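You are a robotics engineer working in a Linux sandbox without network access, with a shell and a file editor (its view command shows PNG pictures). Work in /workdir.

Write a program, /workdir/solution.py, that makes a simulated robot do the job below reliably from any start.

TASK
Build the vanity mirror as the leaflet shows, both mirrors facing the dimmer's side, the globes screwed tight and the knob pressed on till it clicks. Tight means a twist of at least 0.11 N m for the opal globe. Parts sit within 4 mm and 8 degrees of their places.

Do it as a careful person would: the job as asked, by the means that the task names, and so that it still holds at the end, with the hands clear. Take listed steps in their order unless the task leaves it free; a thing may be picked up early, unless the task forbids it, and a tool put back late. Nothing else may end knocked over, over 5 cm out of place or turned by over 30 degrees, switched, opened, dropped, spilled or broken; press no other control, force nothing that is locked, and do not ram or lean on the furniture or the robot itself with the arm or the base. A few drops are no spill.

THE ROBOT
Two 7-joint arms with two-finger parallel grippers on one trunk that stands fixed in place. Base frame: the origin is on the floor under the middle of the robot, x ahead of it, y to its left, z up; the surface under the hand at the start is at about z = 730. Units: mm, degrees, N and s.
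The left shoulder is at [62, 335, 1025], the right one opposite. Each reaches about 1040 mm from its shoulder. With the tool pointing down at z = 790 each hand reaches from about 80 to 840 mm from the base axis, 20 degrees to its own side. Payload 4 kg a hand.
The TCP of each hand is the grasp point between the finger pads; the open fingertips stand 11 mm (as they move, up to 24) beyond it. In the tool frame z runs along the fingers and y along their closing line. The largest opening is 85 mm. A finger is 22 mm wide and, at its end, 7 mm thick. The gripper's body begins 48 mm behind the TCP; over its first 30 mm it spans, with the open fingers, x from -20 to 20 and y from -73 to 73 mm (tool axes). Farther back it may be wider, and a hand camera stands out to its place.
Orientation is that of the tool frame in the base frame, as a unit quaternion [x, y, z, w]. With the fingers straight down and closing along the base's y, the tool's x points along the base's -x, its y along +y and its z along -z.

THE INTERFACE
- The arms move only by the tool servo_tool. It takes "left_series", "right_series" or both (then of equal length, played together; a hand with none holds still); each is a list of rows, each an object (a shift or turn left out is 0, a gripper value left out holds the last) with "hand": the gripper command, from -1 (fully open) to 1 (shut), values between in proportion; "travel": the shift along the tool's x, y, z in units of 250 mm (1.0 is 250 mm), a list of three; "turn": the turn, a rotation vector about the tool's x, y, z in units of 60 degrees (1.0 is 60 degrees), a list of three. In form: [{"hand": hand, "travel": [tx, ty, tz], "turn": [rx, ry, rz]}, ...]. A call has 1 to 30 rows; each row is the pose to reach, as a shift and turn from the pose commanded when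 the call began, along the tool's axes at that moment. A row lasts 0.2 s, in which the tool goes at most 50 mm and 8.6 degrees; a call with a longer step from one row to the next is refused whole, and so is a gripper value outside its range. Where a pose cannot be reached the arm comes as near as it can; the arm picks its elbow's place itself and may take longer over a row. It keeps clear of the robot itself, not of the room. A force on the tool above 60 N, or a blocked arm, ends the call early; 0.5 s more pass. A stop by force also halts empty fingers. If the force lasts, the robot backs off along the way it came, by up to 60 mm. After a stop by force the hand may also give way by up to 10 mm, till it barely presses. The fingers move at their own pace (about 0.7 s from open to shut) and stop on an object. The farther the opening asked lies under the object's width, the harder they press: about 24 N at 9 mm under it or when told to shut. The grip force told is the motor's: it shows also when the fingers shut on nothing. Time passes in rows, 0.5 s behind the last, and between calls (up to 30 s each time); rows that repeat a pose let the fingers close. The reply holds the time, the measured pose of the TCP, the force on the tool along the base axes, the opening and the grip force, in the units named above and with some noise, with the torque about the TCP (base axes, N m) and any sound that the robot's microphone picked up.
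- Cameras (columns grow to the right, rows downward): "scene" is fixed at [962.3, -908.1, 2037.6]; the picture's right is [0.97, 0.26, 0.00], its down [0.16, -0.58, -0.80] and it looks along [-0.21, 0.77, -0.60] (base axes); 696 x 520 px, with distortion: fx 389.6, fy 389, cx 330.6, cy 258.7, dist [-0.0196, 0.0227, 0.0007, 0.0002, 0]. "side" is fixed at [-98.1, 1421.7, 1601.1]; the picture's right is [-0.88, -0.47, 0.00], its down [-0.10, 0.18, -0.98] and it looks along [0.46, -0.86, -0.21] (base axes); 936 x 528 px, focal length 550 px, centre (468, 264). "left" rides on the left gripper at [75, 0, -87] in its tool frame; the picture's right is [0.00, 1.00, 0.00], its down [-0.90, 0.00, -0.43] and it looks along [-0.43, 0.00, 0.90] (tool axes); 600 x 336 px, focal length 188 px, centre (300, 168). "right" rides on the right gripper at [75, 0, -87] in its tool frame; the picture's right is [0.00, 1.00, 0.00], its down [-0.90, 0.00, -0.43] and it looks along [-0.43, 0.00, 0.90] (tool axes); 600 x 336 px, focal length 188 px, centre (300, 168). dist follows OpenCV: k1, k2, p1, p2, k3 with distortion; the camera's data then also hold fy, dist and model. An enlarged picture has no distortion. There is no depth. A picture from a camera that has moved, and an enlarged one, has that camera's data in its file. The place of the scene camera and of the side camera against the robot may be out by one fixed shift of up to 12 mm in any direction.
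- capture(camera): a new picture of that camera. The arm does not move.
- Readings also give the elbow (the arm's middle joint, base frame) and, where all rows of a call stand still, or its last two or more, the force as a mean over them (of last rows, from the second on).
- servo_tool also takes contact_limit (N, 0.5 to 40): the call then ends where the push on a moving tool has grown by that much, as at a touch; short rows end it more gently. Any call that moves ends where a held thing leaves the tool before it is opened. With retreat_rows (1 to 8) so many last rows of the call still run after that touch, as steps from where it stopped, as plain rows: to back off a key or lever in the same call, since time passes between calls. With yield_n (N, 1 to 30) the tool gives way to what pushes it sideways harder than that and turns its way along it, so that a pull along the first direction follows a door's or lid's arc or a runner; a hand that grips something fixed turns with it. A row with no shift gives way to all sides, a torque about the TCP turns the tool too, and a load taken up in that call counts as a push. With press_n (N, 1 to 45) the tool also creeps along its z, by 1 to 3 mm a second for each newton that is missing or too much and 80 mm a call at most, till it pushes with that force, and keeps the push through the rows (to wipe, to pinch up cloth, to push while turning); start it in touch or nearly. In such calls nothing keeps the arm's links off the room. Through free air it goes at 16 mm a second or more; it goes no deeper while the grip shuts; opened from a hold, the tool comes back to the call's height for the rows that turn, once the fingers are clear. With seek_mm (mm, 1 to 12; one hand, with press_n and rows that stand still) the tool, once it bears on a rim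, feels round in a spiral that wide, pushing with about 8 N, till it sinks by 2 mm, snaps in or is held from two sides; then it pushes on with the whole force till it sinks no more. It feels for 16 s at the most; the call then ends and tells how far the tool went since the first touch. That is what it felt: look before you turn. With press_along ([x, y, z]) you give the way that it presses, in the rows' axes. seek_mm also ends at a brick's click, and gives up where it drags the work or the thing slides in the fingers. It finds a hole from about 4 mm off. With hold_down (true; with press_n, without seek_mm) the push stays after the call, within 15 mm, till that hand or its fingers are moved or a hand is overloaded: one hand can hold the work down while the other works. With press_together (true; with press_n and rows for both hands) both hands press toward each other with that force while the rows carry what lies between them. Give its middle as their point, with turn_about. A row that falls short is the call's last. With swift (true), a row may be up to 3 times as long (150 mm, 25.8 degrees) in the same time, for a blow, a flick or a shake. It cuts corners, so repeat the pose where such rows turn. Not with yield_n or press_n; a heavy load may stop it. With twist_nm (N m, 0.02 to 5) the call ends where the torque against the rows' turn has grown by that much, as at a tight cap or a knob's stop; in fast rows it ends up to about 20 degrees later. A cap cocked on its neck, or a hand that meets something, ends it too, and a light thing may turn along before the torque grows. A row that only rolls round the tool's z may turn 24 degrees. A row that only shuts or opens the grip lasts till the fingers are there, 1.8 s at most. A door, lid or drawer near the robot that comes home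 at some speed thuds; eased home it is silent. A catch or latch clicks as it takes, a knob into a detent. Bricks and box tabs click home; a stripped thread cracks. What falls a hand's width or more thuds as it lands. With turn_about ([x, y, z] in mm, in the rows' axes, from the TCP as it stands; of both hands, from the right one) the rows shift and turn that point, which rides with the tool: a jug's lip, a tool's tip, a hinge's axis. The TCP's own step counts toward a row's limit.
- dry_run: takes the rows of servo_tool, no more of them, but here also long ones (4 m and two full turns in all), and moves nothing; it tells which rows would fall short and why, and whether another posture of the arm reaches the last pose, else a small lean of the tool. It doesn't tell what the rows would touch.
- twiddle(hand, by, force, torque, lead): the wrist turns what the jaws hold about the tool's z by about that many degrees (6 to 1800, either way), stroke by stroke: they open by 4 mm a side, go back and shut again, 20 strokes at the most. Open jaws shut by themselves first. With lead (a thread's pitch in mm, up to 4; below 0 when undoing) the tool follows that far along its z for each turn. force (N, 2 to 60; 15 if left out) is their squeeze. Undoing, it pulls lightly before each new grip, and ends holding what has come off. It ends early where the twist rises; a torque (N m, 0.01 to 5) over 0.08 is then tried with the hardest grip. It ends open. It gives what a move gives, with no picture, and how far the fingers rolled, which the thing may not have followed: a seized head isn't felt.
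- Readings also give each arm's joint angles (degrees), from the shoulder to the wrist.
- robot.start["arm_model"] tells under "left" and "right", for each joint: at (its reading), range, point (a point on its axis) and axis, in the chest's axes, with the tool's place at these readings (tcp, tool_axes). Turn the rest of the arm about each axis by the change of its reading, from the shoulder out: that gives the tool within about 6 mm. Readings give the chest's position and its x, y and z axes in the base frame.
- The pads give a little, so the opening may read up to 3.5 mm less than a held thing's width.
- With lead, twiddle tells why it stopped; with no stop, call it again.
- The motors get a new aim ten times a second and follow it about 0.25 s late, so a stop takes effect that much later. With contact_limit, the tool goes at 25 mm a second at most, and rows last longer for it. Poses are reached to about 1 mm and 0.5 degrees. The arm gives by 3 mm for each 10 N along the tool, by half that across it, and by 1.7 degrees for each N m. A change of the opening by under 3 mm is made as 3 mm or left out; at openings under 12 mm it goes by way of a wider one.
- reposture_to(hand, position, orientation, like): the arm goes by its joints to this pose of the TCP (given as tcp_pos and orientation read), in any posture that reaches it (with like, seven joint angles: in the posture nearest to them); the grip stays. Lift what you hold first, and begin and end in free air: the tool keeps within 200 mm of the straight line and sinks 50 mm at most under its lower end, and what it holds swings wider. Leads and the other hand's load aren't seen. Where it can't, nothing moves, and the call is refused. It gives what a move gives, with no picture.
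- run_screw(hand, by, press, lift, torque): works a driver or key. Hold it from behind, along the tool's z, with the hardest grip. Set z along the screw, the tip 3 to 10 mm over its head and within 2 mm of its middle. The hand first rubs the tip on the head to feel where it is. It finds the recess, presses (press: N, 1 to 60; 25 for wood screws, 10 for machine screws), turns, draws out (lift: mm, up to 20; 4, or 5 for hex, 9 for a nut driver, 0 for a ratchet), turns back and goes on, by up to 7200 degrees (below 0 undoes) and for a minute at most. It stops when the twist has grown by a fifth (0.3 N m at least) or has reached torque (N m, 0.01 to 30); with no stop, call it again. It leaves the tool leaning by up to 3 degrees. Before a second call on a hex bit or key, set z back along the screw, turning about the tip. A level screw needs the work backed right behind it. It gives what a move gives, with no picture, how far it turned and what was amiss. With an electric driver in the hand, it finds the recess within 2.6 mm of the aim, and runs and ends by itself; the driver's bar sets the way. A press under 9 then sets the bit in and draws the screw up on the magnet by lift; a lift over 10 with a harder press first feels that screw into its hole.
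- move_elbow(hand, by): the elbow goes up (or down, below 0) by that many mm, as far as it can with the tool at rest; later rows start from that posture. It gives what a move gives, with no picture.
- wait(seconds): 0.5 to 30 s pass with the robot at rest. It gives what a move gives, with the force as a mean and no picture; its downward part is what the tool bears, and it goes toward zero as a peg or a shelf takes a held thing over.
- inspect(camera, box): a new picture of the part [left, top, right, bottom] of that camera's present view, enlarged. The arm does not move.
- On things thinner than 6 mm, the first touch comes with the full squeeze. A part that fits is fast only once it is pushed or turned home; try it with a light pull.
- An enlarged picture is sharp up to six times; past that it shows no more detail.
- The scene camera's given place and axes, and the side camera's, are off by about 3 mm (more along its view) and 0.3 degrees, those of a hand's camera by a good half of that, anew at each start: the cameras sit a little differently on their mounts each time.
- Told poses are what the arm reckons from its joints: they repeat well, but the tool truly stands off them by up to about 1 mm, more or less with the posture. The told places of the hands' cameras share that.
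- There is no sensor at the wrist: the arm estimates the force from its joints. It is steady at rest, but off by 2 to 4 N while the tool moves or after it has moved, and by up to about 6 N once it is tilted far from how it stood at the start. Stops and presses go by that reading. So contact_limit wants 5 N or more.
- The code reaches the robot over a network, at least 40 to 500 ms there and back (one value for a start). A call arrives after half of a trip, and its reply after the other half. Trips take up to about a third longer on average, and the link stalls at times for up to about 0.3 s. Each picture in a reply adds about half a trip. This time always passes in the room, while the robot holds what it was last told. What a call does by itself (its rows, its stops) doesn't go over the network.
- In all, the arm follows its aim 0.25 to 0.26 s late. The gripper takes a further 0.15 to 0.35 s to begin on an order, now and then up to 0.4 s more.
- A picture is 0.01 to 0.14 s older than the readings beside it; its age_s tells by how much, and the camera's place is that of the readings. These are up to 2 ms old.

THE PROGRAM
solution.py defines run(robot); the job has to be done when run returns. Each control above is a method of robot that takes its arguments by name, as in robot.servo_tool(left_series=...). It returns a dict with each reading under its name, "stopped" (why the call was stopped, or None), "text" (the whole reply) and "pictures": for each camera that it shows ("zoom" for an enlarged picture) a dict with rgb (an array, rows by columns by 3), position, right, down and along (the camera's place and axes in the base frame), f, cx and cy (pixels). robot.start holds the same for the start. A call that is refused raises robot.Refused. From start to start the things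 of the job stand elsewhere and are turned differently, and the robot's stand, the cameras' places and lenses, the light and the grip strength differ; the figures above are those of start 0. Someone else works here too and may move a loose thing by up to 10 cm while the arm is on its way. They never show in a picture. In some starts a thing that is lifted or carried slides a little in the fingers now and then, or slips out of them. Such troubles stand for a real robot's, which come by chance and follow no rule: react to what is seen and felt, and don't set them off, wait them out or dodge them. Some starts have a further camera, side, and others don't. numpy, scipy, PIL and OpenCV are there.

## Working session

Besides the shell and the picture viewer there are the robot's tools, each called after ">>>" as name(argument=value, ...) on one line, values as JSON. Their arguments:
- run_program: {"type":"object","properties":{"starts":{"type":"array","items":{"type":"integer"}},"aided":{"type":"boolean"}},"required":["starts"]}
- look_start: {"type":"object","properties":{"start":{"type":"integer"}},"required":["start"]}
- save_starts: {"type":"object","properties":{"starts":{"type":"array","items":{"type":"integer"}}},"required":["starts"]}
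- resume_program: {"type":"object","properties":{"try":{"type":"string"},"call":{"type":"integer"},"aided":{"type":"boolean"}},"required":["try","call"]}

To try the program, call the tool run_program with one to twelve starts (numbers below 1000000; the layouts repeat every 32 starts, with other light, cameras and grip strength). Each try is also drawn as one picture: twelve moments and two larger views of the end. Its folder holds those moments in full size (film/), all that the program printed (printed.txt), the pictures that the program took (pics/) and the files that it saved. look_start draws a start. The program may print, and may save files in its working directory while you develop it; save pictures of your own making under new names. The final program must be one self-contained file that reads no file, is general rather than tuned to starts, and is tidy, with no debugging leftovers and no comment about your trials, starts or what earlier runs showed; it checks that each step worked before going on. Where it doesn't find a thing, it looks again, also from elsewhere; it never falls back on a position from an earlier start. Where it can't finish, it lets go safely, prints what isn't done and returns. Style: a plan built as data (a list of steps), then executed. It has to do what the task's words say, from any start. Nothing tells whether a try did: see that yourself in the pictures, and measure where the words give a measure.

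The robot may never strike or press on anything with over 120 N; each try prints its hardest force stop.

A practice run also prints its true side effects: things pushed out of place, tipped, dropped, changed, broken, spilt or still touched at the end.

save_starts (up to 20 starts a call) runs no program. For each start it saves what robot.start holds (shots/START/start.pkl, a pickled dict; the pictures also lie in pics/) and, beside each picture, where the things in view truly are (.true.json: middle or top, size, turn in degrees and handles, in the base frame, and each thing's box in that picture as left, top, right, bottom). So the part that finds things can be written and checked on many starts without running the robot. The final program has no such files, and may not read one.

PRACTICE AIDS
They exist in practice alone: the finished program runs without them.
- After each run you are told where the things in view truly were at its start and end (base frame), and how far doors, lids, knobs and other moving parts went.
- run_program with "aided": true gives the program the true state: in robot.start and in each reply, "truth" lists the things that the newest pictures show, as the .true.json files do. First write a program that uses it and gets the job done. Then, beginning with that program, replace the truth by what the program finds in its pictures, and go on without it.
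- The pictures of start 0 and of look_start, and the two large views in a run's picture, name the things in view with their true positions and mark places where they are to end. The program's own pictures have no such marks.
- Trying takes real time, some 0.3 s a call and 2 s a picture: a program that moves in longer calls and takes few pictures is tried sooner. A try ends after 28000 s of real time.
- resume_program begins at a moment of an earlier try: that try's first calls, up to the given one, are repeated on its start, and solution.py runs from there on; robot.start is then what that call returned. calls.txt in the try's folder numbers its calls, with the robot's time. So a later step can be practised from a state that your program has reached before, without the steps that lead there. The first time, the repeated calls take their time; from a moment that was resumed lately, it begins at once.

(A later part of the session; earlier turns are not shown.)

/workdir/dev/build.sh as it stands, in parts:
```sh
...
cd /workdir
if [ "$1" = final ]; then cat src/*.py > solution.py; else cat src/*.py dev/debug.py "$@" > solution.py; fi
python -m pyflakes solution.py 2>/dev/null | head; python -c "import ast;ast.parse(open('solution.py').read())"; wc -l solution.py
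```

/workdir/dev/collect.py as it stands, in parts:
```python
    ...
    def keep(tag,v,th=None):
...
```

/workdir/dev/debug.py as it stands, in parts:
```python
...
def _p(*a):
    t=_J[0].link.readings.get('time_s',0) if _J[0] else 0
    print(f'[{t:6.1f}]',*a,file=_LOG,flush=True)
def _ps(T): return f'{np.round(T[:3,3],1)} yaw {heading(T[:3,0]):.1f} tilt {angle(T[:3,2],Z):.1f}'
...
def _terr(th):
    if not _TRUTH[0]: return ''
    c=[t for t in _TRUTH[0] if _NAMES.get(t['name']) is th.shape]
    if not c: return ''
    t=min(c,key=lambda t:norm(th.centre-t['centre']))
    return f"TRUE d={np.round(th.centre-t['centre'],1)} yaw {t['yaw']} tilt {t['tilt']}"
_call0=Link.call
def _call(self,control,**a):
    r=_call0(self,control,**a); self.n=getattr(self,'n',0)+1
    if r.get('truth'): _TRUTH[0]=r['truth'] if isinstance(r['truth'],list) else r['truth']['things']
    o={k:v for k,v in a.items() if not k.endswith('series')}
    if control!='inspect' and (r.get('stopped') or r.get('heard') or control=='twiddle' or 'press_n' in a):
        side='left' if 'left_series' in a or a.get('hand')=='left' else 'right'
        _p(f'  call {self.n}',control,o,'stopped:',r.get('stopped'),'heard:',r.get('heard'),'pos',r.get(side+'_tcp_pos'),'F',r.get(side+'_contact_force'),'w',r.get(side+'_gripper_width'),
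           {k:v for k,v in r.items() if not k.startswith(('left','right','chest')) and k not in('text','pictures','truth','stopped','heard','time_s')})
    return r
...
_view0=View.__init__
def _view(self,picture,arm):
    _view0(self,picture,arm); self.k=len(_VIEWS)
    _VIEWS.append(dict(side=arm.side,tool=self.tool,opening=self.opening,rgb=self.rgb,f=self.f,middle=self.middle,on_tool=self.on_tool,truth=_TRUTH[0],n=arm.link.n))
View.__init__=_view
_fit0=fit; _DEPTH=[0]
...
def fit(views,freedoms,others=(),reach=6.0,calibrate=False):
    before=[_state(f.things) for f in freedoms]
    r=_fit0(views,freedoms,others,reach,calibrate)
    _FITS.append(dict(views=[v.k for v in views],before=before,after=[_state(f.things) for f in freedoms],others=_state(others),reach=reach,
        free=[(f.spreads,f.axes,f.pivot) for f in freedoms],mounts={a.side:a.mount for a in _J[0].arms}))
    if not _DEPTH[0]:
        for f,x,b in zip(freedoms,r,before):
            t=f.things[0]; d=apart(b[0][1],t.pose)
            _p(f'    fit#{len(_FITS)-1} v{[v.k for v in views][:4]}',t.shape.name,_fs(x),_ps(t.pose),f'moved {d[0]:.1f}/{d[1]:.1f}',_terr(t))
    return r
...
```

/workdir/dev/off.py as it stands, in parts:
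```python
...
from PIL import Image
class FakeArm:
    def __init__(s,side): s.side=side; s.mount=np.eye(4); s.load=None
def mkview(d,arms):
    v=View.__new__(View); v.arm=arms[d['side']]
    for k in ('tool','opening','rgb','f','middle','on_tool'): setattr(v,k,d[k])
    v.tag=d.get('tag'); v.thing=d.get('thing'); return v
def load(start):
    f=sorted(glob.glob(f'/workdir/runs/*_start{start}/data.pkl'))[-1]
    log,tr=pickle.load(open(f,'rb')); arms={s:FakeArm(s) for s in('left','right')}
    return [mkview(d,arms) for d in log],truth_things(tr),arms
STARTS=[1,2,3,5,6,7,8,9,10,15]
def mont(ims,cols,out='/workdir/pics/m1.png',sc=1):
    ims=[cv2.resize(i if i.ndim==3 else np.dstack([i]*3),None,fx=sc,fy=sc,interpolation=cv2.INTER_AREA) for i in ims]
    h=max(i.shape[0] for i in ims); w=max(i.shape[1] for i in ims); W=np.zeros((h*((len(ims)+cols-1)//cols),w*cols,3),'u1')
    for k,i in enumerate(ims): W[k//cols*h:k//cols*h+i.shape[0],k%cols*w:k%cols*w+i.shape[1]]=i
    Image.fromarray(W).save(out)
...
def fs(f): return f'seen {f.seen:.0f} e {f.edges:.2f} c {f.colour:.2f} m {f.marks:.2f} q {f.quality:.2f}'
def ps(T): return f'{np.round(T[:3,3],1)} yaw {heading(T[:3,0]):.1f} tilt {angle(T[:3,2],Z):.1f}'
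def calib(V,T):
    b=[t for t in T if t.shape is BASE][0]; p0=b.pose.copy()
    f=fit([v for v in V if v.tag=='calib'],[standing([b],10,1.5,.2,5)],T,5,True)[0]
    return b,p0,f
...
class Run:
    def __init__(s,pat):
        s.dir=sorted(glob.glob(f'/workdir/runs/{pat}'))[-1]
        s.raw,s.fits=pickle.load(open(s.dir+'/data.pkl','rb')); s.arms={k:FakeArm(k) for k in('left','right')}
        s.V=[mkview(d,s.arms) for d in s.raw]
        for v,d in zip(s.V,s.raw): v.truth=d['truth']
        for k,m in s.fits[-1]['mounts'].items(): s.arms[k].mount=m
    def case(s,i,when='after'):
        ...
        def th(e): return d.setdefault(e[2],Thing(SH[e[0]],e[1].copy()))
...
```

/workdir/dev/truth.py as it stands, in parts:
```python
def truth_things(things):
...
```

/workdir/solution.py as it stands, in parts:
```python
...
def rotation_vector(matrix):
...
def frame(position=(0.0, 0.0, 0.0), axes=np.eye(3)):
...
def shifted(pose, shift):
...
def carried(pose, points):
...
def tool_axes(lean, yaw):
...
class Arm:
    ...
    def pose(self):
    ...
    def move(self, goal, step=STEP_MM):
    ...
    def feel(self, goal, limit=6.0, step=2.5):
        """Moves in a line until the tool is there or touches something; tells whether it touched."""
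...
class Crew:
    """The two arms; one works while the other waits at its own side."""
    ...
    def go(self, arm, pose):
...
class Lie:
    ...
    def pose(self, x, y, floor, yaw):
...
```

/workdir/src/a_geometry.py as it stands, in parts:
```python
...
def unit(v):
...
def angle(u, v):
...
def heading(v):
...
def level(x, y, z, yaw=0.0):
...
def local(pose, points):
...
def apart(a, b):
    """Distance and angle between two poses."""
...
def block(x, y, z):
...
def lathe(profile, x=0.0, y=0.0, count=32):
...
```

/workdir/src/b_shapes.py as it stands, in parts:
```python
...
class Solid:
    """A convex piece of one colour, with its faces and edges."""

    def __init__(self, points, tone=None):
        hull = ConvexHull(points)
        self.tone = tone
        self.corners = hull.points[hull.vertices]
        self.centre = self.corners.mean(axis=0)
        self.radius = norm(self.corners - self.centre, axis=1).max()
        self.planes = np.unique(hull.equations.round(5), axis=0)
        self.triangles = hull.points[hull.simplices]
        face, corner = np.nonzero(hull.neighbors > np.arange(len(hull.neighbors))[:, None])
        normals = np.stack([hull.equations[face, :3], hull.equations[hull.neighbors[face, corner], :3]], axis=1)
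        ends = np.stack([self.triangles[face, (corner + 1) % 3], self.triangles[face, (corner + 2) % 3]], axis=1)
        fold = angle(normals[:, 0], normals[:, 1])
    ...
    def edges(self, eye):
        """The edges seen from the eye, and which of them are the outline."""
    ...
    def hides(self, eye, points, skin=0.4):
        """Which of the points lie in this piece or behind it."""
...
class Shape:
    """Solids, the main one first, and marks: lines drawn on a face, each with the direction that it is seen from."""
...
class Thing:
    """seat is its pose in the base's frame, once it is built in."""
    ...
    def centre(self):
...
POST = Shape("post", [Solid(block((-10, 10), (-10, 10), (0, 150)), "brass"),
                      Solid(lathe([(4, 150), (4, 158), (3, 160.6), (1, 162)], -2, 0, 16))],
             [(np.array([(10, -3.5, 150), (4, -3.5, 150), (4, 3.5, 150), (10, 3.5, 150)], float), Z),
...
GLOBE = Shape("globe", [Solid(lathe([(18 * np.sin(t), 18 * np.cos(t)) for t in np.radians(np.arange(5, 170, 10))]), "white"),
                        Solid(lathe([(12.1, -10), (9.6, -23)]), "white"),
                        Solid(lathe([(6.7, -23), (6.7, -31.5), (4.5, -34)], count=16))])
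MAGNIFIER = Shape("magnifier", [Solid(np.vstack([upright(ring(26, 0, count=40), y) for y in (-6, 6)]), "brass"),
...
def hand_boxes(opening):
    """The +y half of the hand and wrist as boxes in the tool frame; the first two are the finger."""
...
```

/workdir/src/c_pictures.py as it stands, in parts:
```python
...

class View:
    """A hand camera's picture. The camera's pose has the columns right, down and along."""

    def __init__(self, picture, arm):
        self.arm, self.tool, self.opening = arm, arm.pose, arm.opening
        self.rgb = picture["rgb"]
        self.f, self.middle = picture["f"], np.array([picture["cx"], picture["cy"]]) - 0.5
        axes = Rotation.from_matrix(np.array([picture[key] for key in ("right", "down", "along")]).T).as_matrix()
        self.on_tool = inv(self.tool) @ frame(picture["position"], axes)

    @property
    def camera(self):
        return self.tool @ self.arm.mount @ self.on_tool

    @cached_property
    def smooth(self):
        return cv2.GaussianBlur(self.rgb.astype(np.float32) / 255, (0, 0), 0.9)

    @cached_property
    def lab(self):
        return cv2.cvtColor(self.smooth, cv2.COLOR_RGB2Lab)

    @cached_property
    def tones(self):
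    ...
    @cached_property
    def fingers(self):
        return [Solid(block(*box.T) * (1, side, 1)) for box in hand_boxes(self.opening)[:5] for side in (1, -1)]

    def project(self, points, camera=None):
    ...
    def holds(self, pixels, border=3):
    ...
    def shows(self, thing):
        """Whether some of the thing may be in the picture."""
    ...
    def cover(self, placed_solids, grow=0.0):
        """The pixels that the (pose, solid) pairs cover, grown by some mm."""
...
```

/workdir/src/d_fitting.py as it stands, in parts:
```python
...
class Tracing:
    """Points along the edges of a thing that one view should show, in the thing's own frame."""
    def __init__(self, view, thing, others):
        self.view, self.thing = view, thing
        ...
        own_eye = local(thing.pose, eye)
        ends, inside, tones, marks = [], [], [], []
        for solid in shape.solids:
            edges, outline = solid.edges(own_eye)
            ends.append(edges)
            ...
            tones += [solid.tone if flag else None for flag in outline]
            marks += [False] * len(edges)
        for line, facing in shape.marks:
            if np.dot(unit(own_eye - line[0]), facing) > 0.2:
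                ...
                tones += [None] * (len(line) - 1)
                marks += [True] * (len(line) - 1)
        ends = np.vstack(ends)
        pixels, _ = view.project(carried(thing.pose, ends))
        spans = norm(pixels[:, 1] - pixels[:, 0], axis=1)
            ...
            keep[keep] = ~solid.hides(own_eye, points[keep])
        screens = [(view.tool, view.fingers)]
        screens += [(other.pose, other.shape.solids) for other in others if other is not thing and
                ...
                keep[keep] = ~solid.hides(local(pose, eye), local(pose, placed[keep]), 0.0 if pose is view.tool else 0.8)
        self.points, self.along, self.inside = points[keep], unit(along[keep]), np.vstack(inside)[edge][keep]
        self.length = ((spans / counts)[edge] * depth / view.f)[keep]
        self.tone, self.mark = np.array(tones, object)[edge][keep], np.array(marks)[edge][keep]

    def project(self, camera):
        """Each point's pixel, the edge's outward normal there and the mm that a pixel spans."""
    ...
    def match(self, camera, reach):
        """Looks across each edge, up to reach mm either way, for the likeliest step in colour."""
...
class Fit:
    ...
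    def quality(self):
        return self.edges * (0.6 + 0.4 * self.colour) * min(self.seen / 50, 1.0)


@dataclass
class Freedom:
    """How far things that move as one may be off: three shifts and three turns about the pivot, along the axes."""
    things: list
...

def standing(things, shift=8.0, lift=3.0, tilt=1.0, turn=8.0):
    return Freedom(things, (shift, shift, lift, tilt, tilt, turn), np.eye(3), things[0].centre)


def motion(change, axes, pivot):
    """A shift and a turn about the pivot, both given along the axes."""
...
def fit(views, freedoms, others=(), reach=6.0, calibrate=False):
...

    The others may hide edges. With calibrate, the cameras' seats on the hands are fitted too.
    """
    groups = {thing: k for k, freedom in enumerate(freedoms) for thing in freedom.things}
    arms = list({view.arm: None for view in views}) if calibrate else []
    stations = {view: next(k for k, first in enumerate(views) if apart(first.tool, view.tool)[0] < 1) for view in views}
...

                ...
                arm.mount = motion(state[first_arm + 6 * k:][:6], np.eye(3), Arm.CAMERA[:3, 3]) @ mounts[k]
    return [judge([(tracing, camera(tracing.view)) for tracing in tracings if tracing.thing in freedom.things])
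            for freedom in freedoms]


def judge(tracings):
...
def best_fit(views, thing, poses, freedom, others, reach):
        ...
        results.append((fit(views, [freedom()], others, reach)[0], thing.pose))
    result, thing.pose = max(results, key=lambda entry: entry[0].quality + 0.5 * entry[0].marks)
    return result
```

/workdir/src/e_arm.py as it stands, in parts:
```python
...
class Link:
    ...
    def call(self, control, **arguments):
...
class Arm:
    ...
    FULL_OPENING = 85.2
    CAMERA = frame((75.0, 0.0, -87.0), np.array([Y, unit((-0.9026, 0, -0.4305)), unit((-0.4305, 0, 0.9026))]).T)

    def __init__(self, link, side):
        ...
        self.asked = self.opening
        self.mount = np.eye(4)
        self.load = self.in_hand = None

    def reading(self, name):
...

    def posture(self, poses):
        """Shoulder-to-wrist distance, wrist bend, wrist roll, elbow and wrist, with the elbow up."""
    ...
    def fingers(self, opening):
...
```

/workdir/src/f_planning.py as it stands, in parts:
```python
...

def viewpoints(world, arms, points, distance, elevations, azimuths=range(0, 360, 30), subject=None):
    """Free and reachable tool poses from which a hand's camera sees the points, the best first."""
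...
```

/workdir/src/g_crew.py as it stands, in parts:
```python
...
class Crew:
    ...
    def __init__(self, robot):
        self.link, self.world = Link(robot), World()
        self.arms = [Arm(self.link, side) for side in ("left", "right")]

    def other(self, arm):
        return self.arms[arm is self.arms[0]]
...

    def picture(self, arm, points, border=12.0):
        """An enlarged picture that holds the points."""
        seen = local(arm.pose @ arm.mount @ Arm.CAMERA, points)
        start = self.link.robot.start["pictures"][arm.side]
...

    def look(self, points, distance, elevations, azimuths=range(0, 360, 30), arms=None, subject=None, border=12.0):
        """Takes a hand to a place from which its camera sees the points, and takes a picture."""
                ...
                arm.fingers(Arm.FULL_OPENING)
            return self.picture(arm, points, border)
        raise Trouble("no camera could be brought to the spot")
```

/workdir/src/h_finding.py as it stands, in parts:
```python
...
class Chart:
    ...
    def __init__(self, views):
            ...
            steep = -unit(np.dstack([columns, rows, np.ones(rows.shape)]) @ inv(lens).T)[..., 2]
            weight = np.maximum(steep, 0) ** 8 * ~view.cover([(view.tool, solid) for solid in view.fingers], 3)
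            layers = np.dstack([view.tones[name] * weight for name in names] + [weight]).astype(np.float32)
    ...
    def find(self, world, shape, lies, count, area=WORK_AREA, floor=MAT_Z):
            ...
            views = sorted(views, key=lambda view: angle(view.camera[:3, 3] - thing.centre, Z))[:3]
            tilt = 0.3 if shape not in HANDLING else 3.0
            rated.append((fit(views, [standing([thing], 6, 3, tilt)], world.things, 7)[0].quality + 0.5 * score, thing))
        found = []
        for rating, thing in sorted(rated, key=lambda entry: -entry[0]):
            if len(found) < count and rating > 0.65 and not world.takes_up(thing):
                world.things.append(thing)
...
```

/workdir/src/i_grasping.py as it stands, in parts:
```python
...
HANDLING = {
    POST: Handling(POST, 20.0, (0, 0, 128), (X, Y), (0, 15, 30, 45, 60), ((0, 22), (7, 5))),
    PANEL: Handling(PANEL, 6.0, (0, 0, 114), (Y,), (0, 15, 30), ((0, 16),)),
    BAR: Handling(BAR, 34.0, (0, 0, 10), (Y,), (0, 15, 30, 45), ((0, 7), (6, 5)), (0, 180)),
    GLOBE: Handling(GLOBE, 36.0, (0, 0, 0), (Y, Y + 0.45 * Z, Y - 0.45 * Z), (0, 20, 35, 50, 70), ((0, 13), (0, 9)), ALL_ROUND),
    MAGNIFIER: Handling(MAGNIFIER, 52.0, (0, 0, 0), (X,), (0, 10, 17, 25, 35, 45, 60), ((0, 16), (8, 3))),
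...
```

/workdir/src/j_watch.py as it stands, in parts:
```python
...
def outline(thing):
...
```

View /workdir/pics/m1.png

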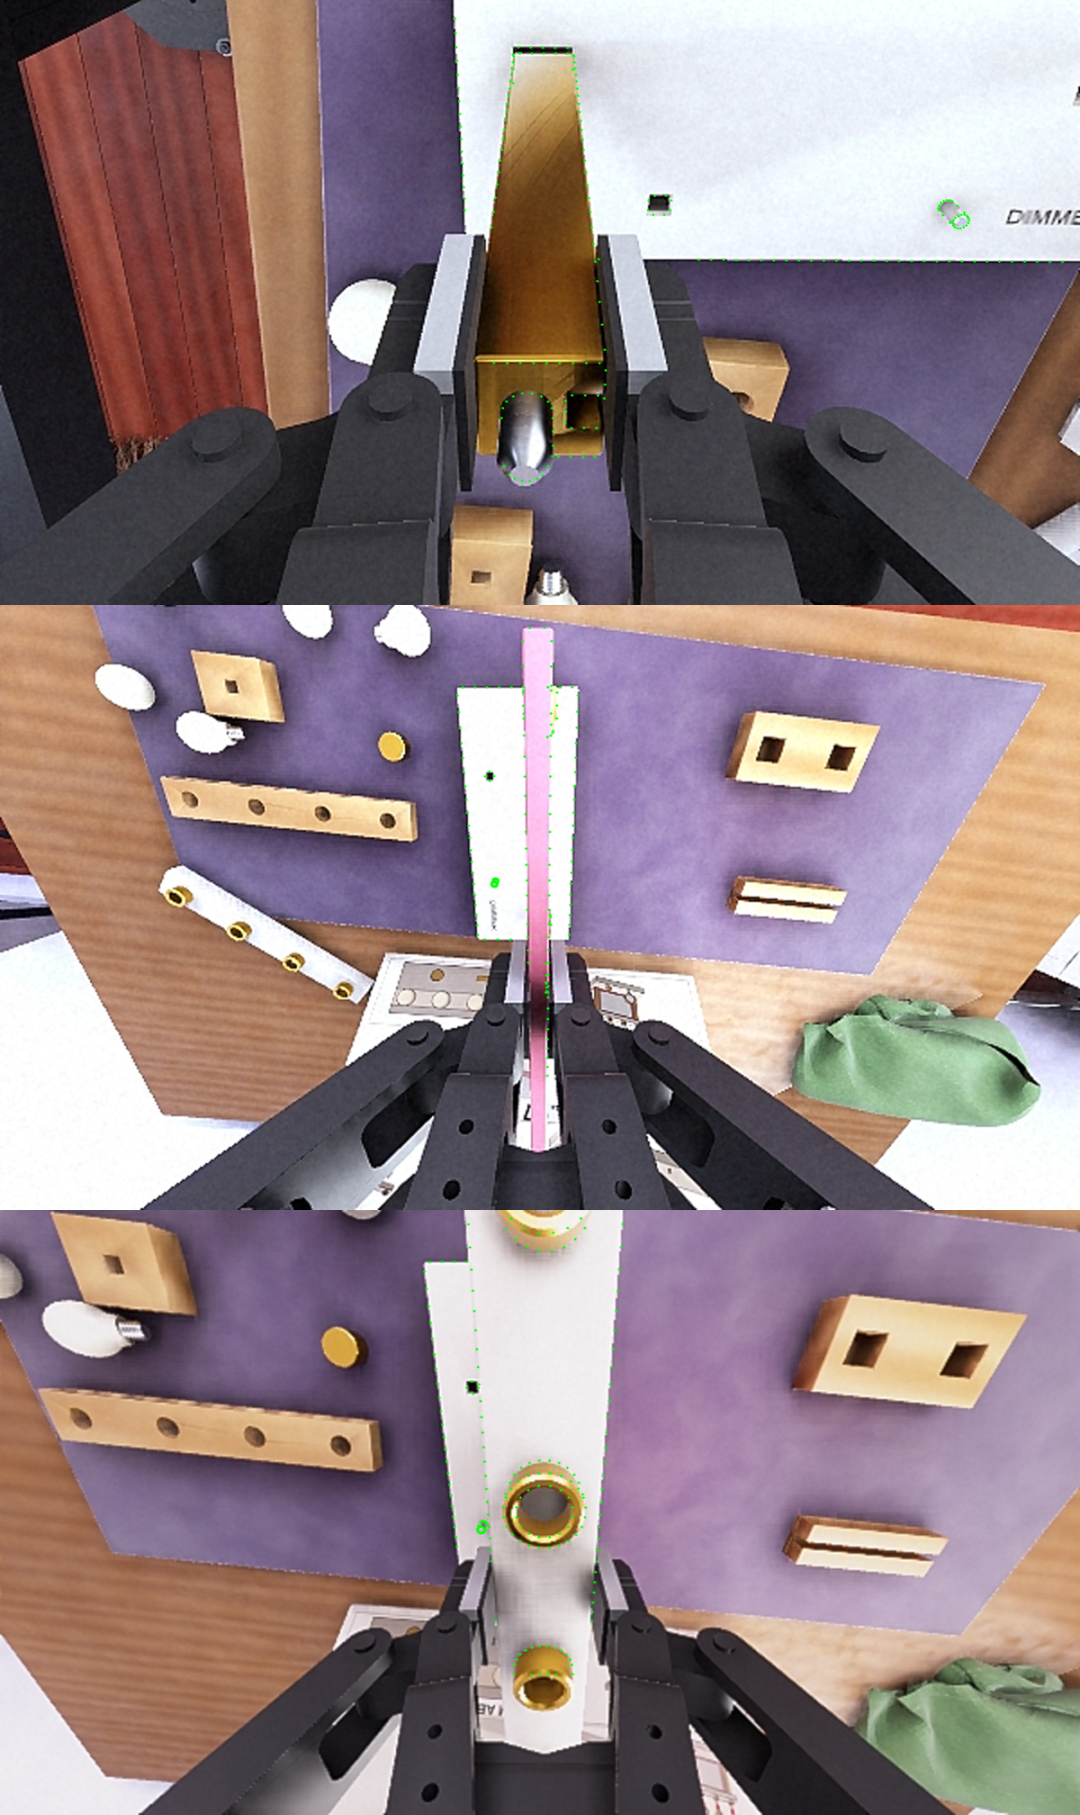

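```bash
cd /workdir && cat > dev/ex2.py <<'E'
def run(robot):
    c=Crew(robot); out=[]
    def err(arm,goal,tag):
        tip=np.array([0,0,125.]); e=carried(arm.pose,tip)-carried(goal,tip)
        out.append(f'{tag}: tip {np.round(e,1)} rot {np.round(rotation_vector(arm.pose[:3,:3]@goal[:3,:3].T),2)}')
    for arm,(x,y,yaw) in ((c.arms[0],(500,150,95)),(c.arms[0],(620,200,0)),(c.arms[1],(400,-100,200)),(c.arms[1],(520,-50,-60))):
        g=frame((x,y,1020),tool_axes(np.zeros(3),yaw))
        c.go(arm,shifted(g,Z*28)); err(arm,shifted(g,Z*28),'high')
        arm.move(g,8); err(arm,g,'low')
        for k in range(2):
            aim=g@inv(arm.pose)@arm.aim
            arm.move(shifted(aim,Z*12),8); arm.move(aim,4); err(arm,g,' corr')
        arm.feel(shifted(arm.aim,-Z*8)); err(arm,shifted(g,-Z*8),' -8')
        arm.feel(shifted(arm.aim,-Z*20)); err(arm,shifted(g,-Z*28),' -28')
        arm.move(shifted(arm.aim,Z*60))
    print('\n'.join(out))
    p=robot.start['pictures']['scene']; print({k:v for k,v in p.items() if k!='rgb'})
    z=robot.inspect(camera='scene',box=[232,300,348,387])['pictures']['zoom']; print({k:v for k,v in z.items() if k!='rgb'},z['rgb'].shape)
E
cat src/[a-g]*.py dev/ex2.py > solution.py
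```

```text
(no output)
```

>>> run_program(starts=[0])

```text
start 0: the program ran to its end; ended at 68 s after 39 calls; force stops 0; side effects: none; picture: runs/012_start0/film.png
truly, at the start (base frame, mm): vanity mirror base middle [510.0, 30.0, 756.0], turned 5.0 degrees; grooved post middle [411.0, 336.0, 822.0], turned -91.0 degrees; grooved post middle [410.0, 266.0, 822.0], turned 179.0 degrees; mirror panel middle [566.0, 349.0, 804.0], turned -91.0 degrees; light bar middle [684.0, -278.0, 751.0], turned 54.0 degrees; round magnifier middle [338.0, -305.0, 777.0], turned 100.0 degrees; opal globe middle [444.0, -284.0, 750.0], turned -165.0 degrees; opal globe middle [346.0, -89.0, 750.0], turned -143.0 degrees; opal globe middle [332.0, -172.0, 750.0], turned 169.0 degrees; opal globe middle [412.0, -360.0, 750.0], turned -67.0 degrees; dimmer knob middle [441.0, -105.0, 745.0], turned 76.0 degrees; oak magnifier rest middle [403.0, -248.0, 747.0], turned -91.0 degrees; purple work mat middle [492.0, 70.0, 733.0], turned -91.0 degrees; oak globe rest middle [513.0, -220.0, 745.0], turned -91.0 degrees; oak post rest middle [410.0, 301.0, 748.0], turned -91.0 degrees; vanity mirror leaflet middle [790.0, 69.0, 863.0], turned -89.0 degrees
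truly, at the end (base frame, mm): vanity mirror base middle [510.0, 30.0, 756.0], turned 5.0 degrees; grooved post middle [411.0, 336.0, 822.0], turned -91.0 degrees; grooved post middle [410.0, 266.0, 822.0], turned 179.0 degrees; mirror panel middle [566.0, 349.0, 804.0], turned -91.0 degrees; light bar middle [684.0, -278.0, 751.0], turned 54.0 degrees; round magnifier middle [338.0, -305.0, 777.0], turned 100.0 degrees; opal globe middle [444.0, -284.0, 750.0], turned -165.0 degrees; opal globe middle [346.0, -89.0, 750.0], turned -143.0 degrees; opal globe middle [332.0, -172.0, 750.0], turned 169.0 degrees; opal globe middle [412.0, -360.0, 750.0], turned -67.0 degrees; dimmer knob middle [441.0, -105.0, 745.0], turned 76.0 degrees; purple work mat middle [492.0, 70.0, 733.0], turned -91.0 degrees; oak globe rest middle [513.0, -220.0, 745.0], turned -91.0 degrees; vanity mirror leaflet middle [790.0, 69.0, 863.0], turned -89.0 degrees; oak magnifier rest middle [403.0, -248.0, 747.0], turned -91.0 degrees
high: tip [-0.6 -0.1  0.2] rot [-0.01  0.16  0.11]
low: tip [-0.1 -0.2 -0.7] rot [-0.08  0.08 -0.06]
 corr: tip [-0.2 -0.2  0.8] rot [-0.08  0.08 -0.06]
 corr: tip [ 0.1 -0.4  0. ] rot [-0.08  0.08 -0.06]
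 -8: tip [-0.1 -0.3  0.2] rot [-0.08  0.08 -0.06]
 -28: tip [-0.6  0.5 -0.5] rot [ 0.08  0.08 -0.06]
high: tip [-0.6  0.  -0.1] rot [-0.23  0.23 -0.11]
low: tip [-0.8  0.   0. ] rot [-0.11  0.23  0.11]
 corr: tip [ 0.8 -0.2  0.1] rot [ 0.   -0.34  0.11]
 corr: tip [-0.5  0.3 -0.9] rot [-0.11  0.34 -0.46]
 -8: tip [-0.6  0.3 -0.3] rot [-0.11  0.34 -0.46]
 -28: tip [-0.5  0.4 -0.2] rot [-0.11  0.34 -0.46]
high: tip [ 0.1  0.8 -0.2] rot [-0.25  0.07 -0.19]
low: tip [-0.   0.8 -0.7] rot [0.11 0.02 0.04]
 corr: tip [-0.2  0.2  0.6] rot [0.11 0.02 0.04]
 corr: tip [ 0.2 -0.1  0.1] rot [0.11 0.02 0.04]
 -8: tip [ 0.9 -0.2 -0.2] rot [0.   0.   0.04]
 -28: tip [ 0.4 -0.3 -0.5] rot [0.   0.   0.04]
high: tip [ 0.4  0.4 -1.1] rot [-0.1   0.06 -0.1 ]
low: tip [ 0.3 -0.6 -0.4] rot [-0.2   0.11 -0.1 ]
 corr: tip [-0.6  0.2  0.2] rot [-0.2   0.11 -0.1 ]
 corr: tip [ 0.6  0.5 -0.2] rot [ 0.4  -0.23 -0.1 ]
 -8: tip [ 0.7  0.6 -0.4] rot [ 0.4  -0.23 -0.1 ]
 -28: tip [-0.2  0.6 -0.3] rot [ 0.4  -0.23 -0.1 ]
{'position': array([ 962.3, -908.1, 2037.6]), 'right': array([0.9661, 0.2581, 0.    ]), 'down': array([ 0.1557, -0.5829, -0.7975]), 'along': array([-0.2059,  0.7705, -0.6033]), 'f': 389.6, 'cx': 330.6, 'cy': 258.7, 'fy': 389.0, 'dist': array([-0.0196,  0.0227,  0.0007,  0.0002,  0.    ]), 'model': 'radial', 'age_s': 0.058}
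{'position': array([ 962.3, -908.1, 2037.6]), 'right': array([0.9661, 0.2581, 0.    ]), 'down': array([ 0.1557, -0.5829, -0.7975]), 'along': array([-0.2059,  0.7705, -0.6033]), 'f': 2306.0, 'cx': 588.9, 'cy': -244.8, 'age_s': 0.055} (517, 696, 3)
```

```bash
cd /workdir && ls runs/012_start0/pics | tail -3; cp $(ls runs/012_start0/pics/*zoom*.png | tail -1) pics/m1.png
```

```text
000_side.png
050_zoom.json
050_zoom.png
```

View /workdir/pics/m1.png

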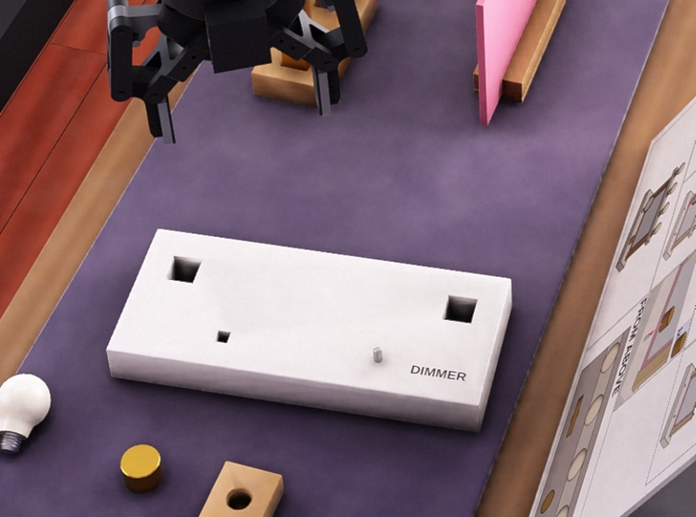

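```bash
cd /workdir && python - <<'E'
s=open('src/b_shapes.py').read()
s=s.replace('''    """A convex piece of one colour, with its faces and edges."""

    def __init__(self, points, tone=None):
        hull = ConvexHull(points)
        self.tone = tone
''','''    """A convex piece of one colour, with its faces and edges; a telling one shows which way its thing is turned."""

    def __init__(self, points, tone=None, telling=False):
        hull = ConvexHull(points)
        self.tone, self.telling = tone, telling
''')
s=s.replace('''Solid(lathe([(12.1, -10), (9.6, -23)]), "white"),''','''Solid(lathe([(12.1, -10), (9.6, -23)]), "white", telling=True),''')
s=s.replace('''(4.5, -34)], count=16))''','''(4.5, -34)], count=16), telling=True)''')
s=s.replace('''(1, 162)], -2, 0, 16))]''','''(1.4, 162)], -2, 0, 16), telling=True)]''')
open('src/b_shapes.py','w').write(s)

s=open('src/c_pictures.py').read()
a=s.index('class View'); b=s.index('    @cached_property\n    def smooth')
s=s[:a]+'''def camera_pose(picture):
    """The told pose of a picture's camera, with the columns right, down and along."""
    axes = np.array([picture[key] for key in ("right", "down", "along")]).T
    return frame(picture["position"], Rotation.from_matrix(axes).as_matrix())


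class Camera:
    """A camera on an arm, or a fixed one; error is how far it truly sits off its told pose."""

    ON_TOOL = frame((75.0, 0.0, -87.0), np.array([Y, unit((-0.9026, 0, -0.4305)), unit((-0.4305, 0, 0.9026))]).T)

    def __init__(self, link, name, arm=None):
        self.link, self.name, self.arm, self.error = link, name, arm, np.eye(4)
        self.whole = link.robot.start["pictures"][name]
        self.play = (2, 2, 2.5, 0.2, 0.2, 0.2) if arm else (10, 10, 10, 0.35, 0.35, 0.35)

    @property
    def pose(self):
        return (self.arm.pose @ self.ON_TOOL if self.arm else camera_pose(self.whole)) @ self.error

    def picture(self, points, arms, border=12.0):
        """An enlarged picture that holds the points."""
        seen, f = local(self.pose, points), self.whole["f"]
        size, depth = np.array(self.whole["rgb"].shape[1::-1], float), np.maximum(seen[:, 2:], 20.0)
        pixels, border = (self.whole["cx"], self.whole["cy"]) + f * seen[:, :2] / depth, f * border / depth
        low, high = np.clip((pixels - border).min(axis=0), 0, size), np.clip((pixels + border).max(axis=0), 0, size)
        extent = size * max(1 / 6, *((high - low) / size))
        corner = np.clip((low + high - extent) / 2, 0, size - extent)
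        box = np.round([*corner, *(corner + extent)]).astype(int).tolist()
        picture = self.link.call("inspect", camera=self.name, box=box)["pictures"]["zoom"]
        return View(picture, self, [(arm.pose, arm.boxes(arm is self.arm)) for arm in arms])


class View:
    """A picture, and the boxes (with their poses) round the parts of the robot that may be in its way."""

    def __init__(self, picture, source, robot):
        self.source, self.robot, self.told = source, robot, camera_pose(picture)
        self.rgb, self.f, self.middle = picture["rgb"], picture["f"], np.array([picture["cx"], picture["cy"]]) - 0.5

    @property
    def camera(self):
        return self.told @ self.source.error

'''+s[b:]
s=s.replace('''    def fingers(self):
        return [Solid(block(*box.T) * (1, side, 1)) for box in hand_boxes(self.opening)[:5] for side in (1, -1)]
''','''    def screens(self):
        return [(pose, Solid(corners)) for pose, boxes in self.robot for corners in boxes
                if self.holds(self.project(carried(pose, corners))[0], -600).any()]
''')
open('src/c_pictures.py','w').write(s)

s=open('src/e_arm.py').read()
s=s.replace('''    CAMERA = frame((75.0, 0.0, -87.0), np.array([Y, unit((-0.9026, 0, -0.4305)), unit((-0.4305, 0, 0.9026))]).T)
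''','')
s=s.replace("        self.mount = np.eye(4)\n","        self.camera = Camera(link, side, self)\n")
s=s.replace('''    def posture(self, poses):''','''    def boxes(self, fingers_only):
        """The corners, in the tool frame, of boxes round the fingers and palm, or round all up to the elbow."""
        boxes = hand_boxes(self.opening)
        corners = [block(*box.T) * (1, side, 1) for box in (boxes[:5] if fingers_only else boxes) for side in (1, -1)]
        if not fingers_only:
            cube = block(*[(-45, 45)] * 3)
            corners.append(np.vstack([cube - Z * self.hand, cube + local(self.pose, np.array(self.reading("elbow")))]))
        return corners

    def posture(self, poses):''')
open('src/e_arm.py','w').write(s)

s=open('src/f_planning.py').read()
s=s.replace("Arm.CAMERA","Camera.ON_TOOL")
open('src/f_planning.py','w').write(s)

s=open('src/g_crew.py').read()
a=s.index('    def picture'); b=s.index('    def look')
s=s[:a]+'''    def picture(self, arm, points):
        return arm.camera.picture(points, self.arms)

    def overview(self, points):
        return self.scene.picture(points, self.arms, 25)

'''+s[b:]
s=s.replace(", subject=None, border=12.0):",", subject=None):").replace("self.picture(arm, points, border)","self.picture(arm, points)")
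s=s.replace('''for side in ("left", "right")]
''','''for side in ("left", "right")]
        self.scene = Camera(self.link, "scene")
''')
open('src/g_crew.py','w').write(s)

s=open('src/h_finding.py').read()
s=s.replace("view.cover([(view.tool, solid) for solid in view.fingers], 3)","view.cover(view.screens, 3)")
s=s.replace('''            tilt = 0.3 if shape not in HANDLING else 3.0
            rated.append((fit(views, [standing([thing], 6, 3, tilt)], world.things, 7)[0].quality + 0.5 * score, thing))
''','''            height = thing.centre[2]
            result = fit(views, [standing([thing], 6, 2.5, 2.0 if shape in HANDLING else LEVEL)], world.things, 7)[0]
            rated.append((result.merit + 0.5 * score - 0.03 * max(abs(thing.centre[2] - height + 3) - 6, 0), thing))
''').replace("rating > 0.65","rating > 0.8")
open('src/h_finding.py','w').write(s)

s=open('src/d_fitting.py').read()
s=s.replace('''        ends, inside, tones, marks = [], [], [], []
''','''        ends, inside, tones, marks, outlines = [], [], [], [], []
''')
s=s.replace('''            marks += [False] * len(edges)
''','''            marks += list(outline & solid.telling)
            outlines += list(outline)
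''')
s=s.replace('''                marks += [True] * (len(line) - 1)
''','''                marks += [True] * (len(line) - 1)
                outlines += [False] * (len(line) - 1)
''')
a=s.index("        screens = [(view.tool"); b=s.index("        self.points, self.along")
s=s[:a]+'''        between_ = [other for other in others if other is not thing and
                    norm(np.cross(other.centre - eye, unit(thing.centre - eye))) < other.shape.radius + shape.radius]
        for pose, solid in view.screens + [(other.pose, solid) for other in between_ for solid in other.shape.solids]:
            keep[keep] = ~solid.hides(local(pose, eye), local(pose, placed[keep]), 0.8)
'''.replace('between_','nearby')+s[b:]
s=s.replace('''np.array(marks)[edge][keep]
''','''np.array(marks)[edge][keep]
        self.outline = np.array(outlines)[edge][keep]
''')
s=s.replace('''        return self.edges * (0.6 + 0.4 * self.colour) * min(self.seen / 50, 1.0)
''','''        return self.edges * (0.6 + 0.4 * self.colour) * min(self.seen / 50, 1.0)

    @property
    def merit(self):
        return self.quality + 0.5 * self.marks
''')
s=s.replace("entry[0].quality + 0.5 * entry[0].marks","entry[0].merit")
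s=s.replace('''def standing(things''','''LEVEL = 0.01


def standing(things''')
a=s.index("    arms = list({view.arm"); b=s.index("    return [judge(")
s=s[:a]+'''    sources = list({view.source: None for view in views}) if calibrate else []
    stations = {view: next(first for first in views if apart(first.told, view.told)[0] < 1) for view in views}
    unknowns = {("pose", k): freedom.spreads for k, freedom in enumerate(freedoms)}
    unknowns.update({("error", source): source.play for source in sources})
    unknowns.update({("drift", view): (0.5 if view.source.arm else 1.5,) * 3 for view in stations.values()})
    unknowns.update({("swell", view, k): (0.25,) for view in views for k in range(len(freedoms))})
    ends = np.cumsum([len(spreads) for spreads in unknowns.values()])
    slots = {key: slice(end - len(spreads), end) for (key, spreads), end in zip(unknowns.items(), ends)}
    spreads = np.concatenate(list(unknowns.values()))
    state = np.zeros(len(spreads))
    poses, errors = {thing: thing.pose for thing in groups}, {source: source.error for source in sources}
    screens = [*groups, *(other for other in others if other not in groups)]

    def camera(view):
        return shifted(view.camera, state[slots["drift", stations[view]]])

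    def equations(tracing, tolerance):
        view, group = tracing.view, groups[tracing.thing]
        error, spread, way = tracing.errors(camera(view))
        error -= tracing.outline * state[slots["swell", view, group]]
        weight = tracing.strength * np.minimum(tracing.length / 12, 0.5) * np.where(tracing.outline | tracing.mark, 1, 0.3)
        weight /= spread ** 2 * (1 + (error / np.maximum(spread * 1.2, tolerance)) ** 2)
        points, axes = carried(tracing.thing.pose, tracing.points), freedoms[group].axes
        lever = np.radians(np.cross(points - freedoms[group].pivot - axes @ state[slots["pose", group]][:3], way))
        slopes = np.zeros((len(points), len(state)))
        slopes[:, slots["pose", group]] = np.hstack([way @ axes, lever @ axes])
        slopes[:, slots["drift", stations[view]]] = -way
        slopes[:, slots["swell", view, group]] = tracing.outline[:, None]
        if calibrate:
            lever, axes = np.radians(np.cross(points - view.camera[:3, 3], way)), view.told[:3, :3]
            slopes[:, slots["error", view.source]] = -np.hstack([way @ axes, lever @ axes])
        return slopes.T @ (slopes * weight[:, None]), slopes.T @ (weight * error)

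    for span in [reach * 0.6 ** k for k in range(8) if reach * 0.6 ** k > 1.5] + [1.5, 1.2]:
        tracings = [Tracing(view, thing, screens) for view in views for thing in groups if view.shows(thing)]
        tracings = [tracing for tracing in tracings if len(tracing.points) > 3]
        for anew in (True, False, True, False):
            normal, pull = np.diag(1 / spreads ** 2), -state / spreads ** 2
            for tracing in tracings:
                if anew:
                    tracing.match(camera(tracing.view), span)
                more = equations(tracing, span * (0.35 if anew else 0.25))
                normal, pull = normal + more[0], pull + more[1]
            state += np.linalg.solve(normal, pull)
            for thing, k in groups.items():
                thing.pose = motion(state[slots["pose", k]], freedoms[k].axes, freedoms[k].pivot) @ poses[thing]
            for source in sources:
                source.error = motion(state[slots["error", source]], np.eye(3), np.zeros(3)) @ errors[source]
'''+s[b:]
s=s.replace('''    The others may hide edges. With calibrate, the cameras' seats on the hands are fitted too.
''','''    The others may hide edges. Fitted along with them are a small drift of each camera place, a swell
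    of the outlines by blur and, with calibrate, the errors of the cameras.
''')
open('src/d_fitting.py','w').write(s)

s=open('dev/debug.py').read()
a=s.index("def _view(self"); b=s.index("View.__init__=_view")
s=s[:a]+'''def _view(self,picture,source,robot):
    _view0(self,picture,source,robot); self.k=len(_VIEWS)
    _VIEWS.append(dict(side=source.name,told=self.told,robot=robot,rgb=self.rgb,f=self.f,middle=self.middle,truth=_TRUTH[0],n=source.link.n))
'''+s[b:]
s=s.replace("mounts={a.side:a.mount for a in _J[0].arms}","mounts={c.name:c.error for c in [a.camera for a in _J[0].arms]+[_J[0].scene]}")
s=s.replace('''def _ps(T): return f'{np.round(T[:3,3],1)} yaw {heading(T[:3,0]):.1f} tilt {angle(T[:3,2],Z):.1f}\'''','''def _v(v,n=1): return ','.join(f'{x:.{n}f}' for x in v)
def _ps(T): return f'{_v(T[:3,3])} y{heading(T[:3,0]):.1f} t{angle(T[:3,2],Z):.1f}\'''')
s=s.replace('''f'seen {f.seen:.0f} e {f.edges:.2f} c {f.colour:.2f} m {f.marks:.2f} q {f.quality:.2f}\'''','''f's{f.seen:.0f} e{f.edges:.2f} m{f.marks:.2f} q{f.quality:.2f}\'''')
s=s.replace('''f"TRUE d={np.round(th.centre-t['centre'],1)} yaw {t['yaw']} tilt {t['tilt']}"''','''f"T {_v(th.centre-t['centre'])} y{t['yaw']:.0f} t{t['tilt']}"''')
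s=s.replace("f'moved {d[0]:.1f}/{d[1]:.1f}'","f'mv {d[0]:.1f}/{d[1]:.1f}'").replace("f'[{t:6.1f}]'","f'{t:.0f}'")
s=s.replace("'stopped:',r.get('stopped')","'stop:',str(r.get('stopped'))[:75]").replace("not k.startswith(('left','right','chest'))","not k.startswith(('left','right','chest','stopped'))").replace("if not k.endswith('series')}","if not k.endswith(('series','along'))}")
s=s.replace("v{[v.k for v in views][:4]}","v{views[0].k if views else 0}+{len(views)}")
open('dev/debug.py','w').write(s)

s=open('dev/off.py').read()
a=s.index('class FakeArm'); b=s.index('def mont')
s=s[:a]+'''class FakeArm:
    def __init__(s,side): s.name=side; s.error=np.eye(4); s.arm=side!='scene'; s.play=(2,2,2.5,.2,.2,.2) if s.arm else (10,10,10,.35,.35,.35)
def mkview(d,arms):
    v=View.__new__(View); v.source=arms[d['side']]
    if 'tool' in d: d=dict(d,told=d['tool']@d['on_tool'],robot=[(d['tool'],[block(*b.T)*(1,k,1) for b in hand_boxes(d['opening'])[:5] for k in(1,-1)])])
    for k in ('told','robot','rgb','f','middle'): setattr(v,k,d[k])
    v.tag=d.get('tag'); v.thing=d.get('thing'); return v
def load(start):
    f=sorted(glob.glob(f'/workdir/runs/0[01]0_start{start}/data.pkl')+glob.glob(f'/workdir/runs/00*_start{start}/data.pkl'))[-1]
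    log,tr=pickle.load(open(f,'rb')); arms={s:FakeArm(s) for s in('left','right')}
    return [mkview(d,arms) for d in log],truth_things(tr),arms
STARTS=[1,2,3,5,6,7,8,9,10,15]
'''+s[b:]
s=s.replace("for k in('left','right')}\n        s.V","for k in('left','right','scene')}\n        s.V").replace("s.arms[k].mount=m","s.arms[k].error=m")
s=s.replace("standing([b],10,1.5,.2,5)","standing([b],10,1.5,LEVEL,5)")
open('dev/off.py','w').write(s)
E
export PYTHONPATH=$PYTHONPATH:/workdir/dev; cat > /tmp/t1.py <<'E'
from off import *
# mean residuals of the base model by edge class, and mounts
for s in STARTS:
    V,T,A=load(s); b,p0,f=calib(V,T)
    print(s,fs(f),np.round(b.pose[:3,3]-p0[:3,3],1),[np.round(a.error[:3,3],1) for a in A.values()])
    if s>3: break
# leaflet
R=Run('011*')
for a in R.arms.values(): a.error=np.eye(4)
for apex in (120,134,145,155):
    sh=Shape('l',[Solid(np.array([(x, y, z) for x, z in ((0, 0), (apex, 265), (apex+6, 262), (193, 0)) for y in (-210, 210)], float), "white")],spacing=50)
    t=Thing(sh,level(694,69,731,1)); f=fit(R.V[:9],[standing([t],5,2,LEVEL,3)],(),7)[0]; print(apex,fs(f),ps(t.pose))
E
python /tmp/t1.py
```

```text
1 seen 6340 e 0.91 c 0.96 m 0.76 q 0.90 [-0.8 -1.  -0.4] [array([ 0.3,  1.2, -5.8]), array([-0. , -1.1,  0.8])]
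2 seen 8584 e 0.91 c 0.91 m 0.68 q 0.88 [ 0.1 -0.3  0.1] [array([-0.4,  2.2, -0.6]), array([-1. , -0.6, -2.6])]
3 seen 7290 e 0.93 c 0.93 m 0.70 q 0.90 [-0.4  1.   0.1] [array([-1.2,  1.2, -2.1]), array([0.4, 0.8, 1.5])]
5 seen 5860 e 0.95 c 0.99 m 0.78 q 0.94 [-0.6 -0.  -1. ] [array([-2.2,  0.8,  1. ]), array([0.9, 1.3, 0.2])]
120 seen 1875 e 0.66 c 0.87 m 0.50 q 0.62 [694.6  68.7 732. ] yaw 0.9 tilt 0.0
134 seen 1900 e 0.72 c 0.97 m 0.50 q 0.71 [694.6  69.7 731.7] yaw 0.9 tilt 0.0
145 seen 1932 e 0.79 c 0.98 m 0.50 q 0.79 [694.4  69.8 733.6] yaw 1.0 tilt 0.0
155 seen 1958 e 0.87 c 0.98 m 0.50 q 0.86 [694.2  69.8 735.2] yaw 1.0 tilt 0.0
```

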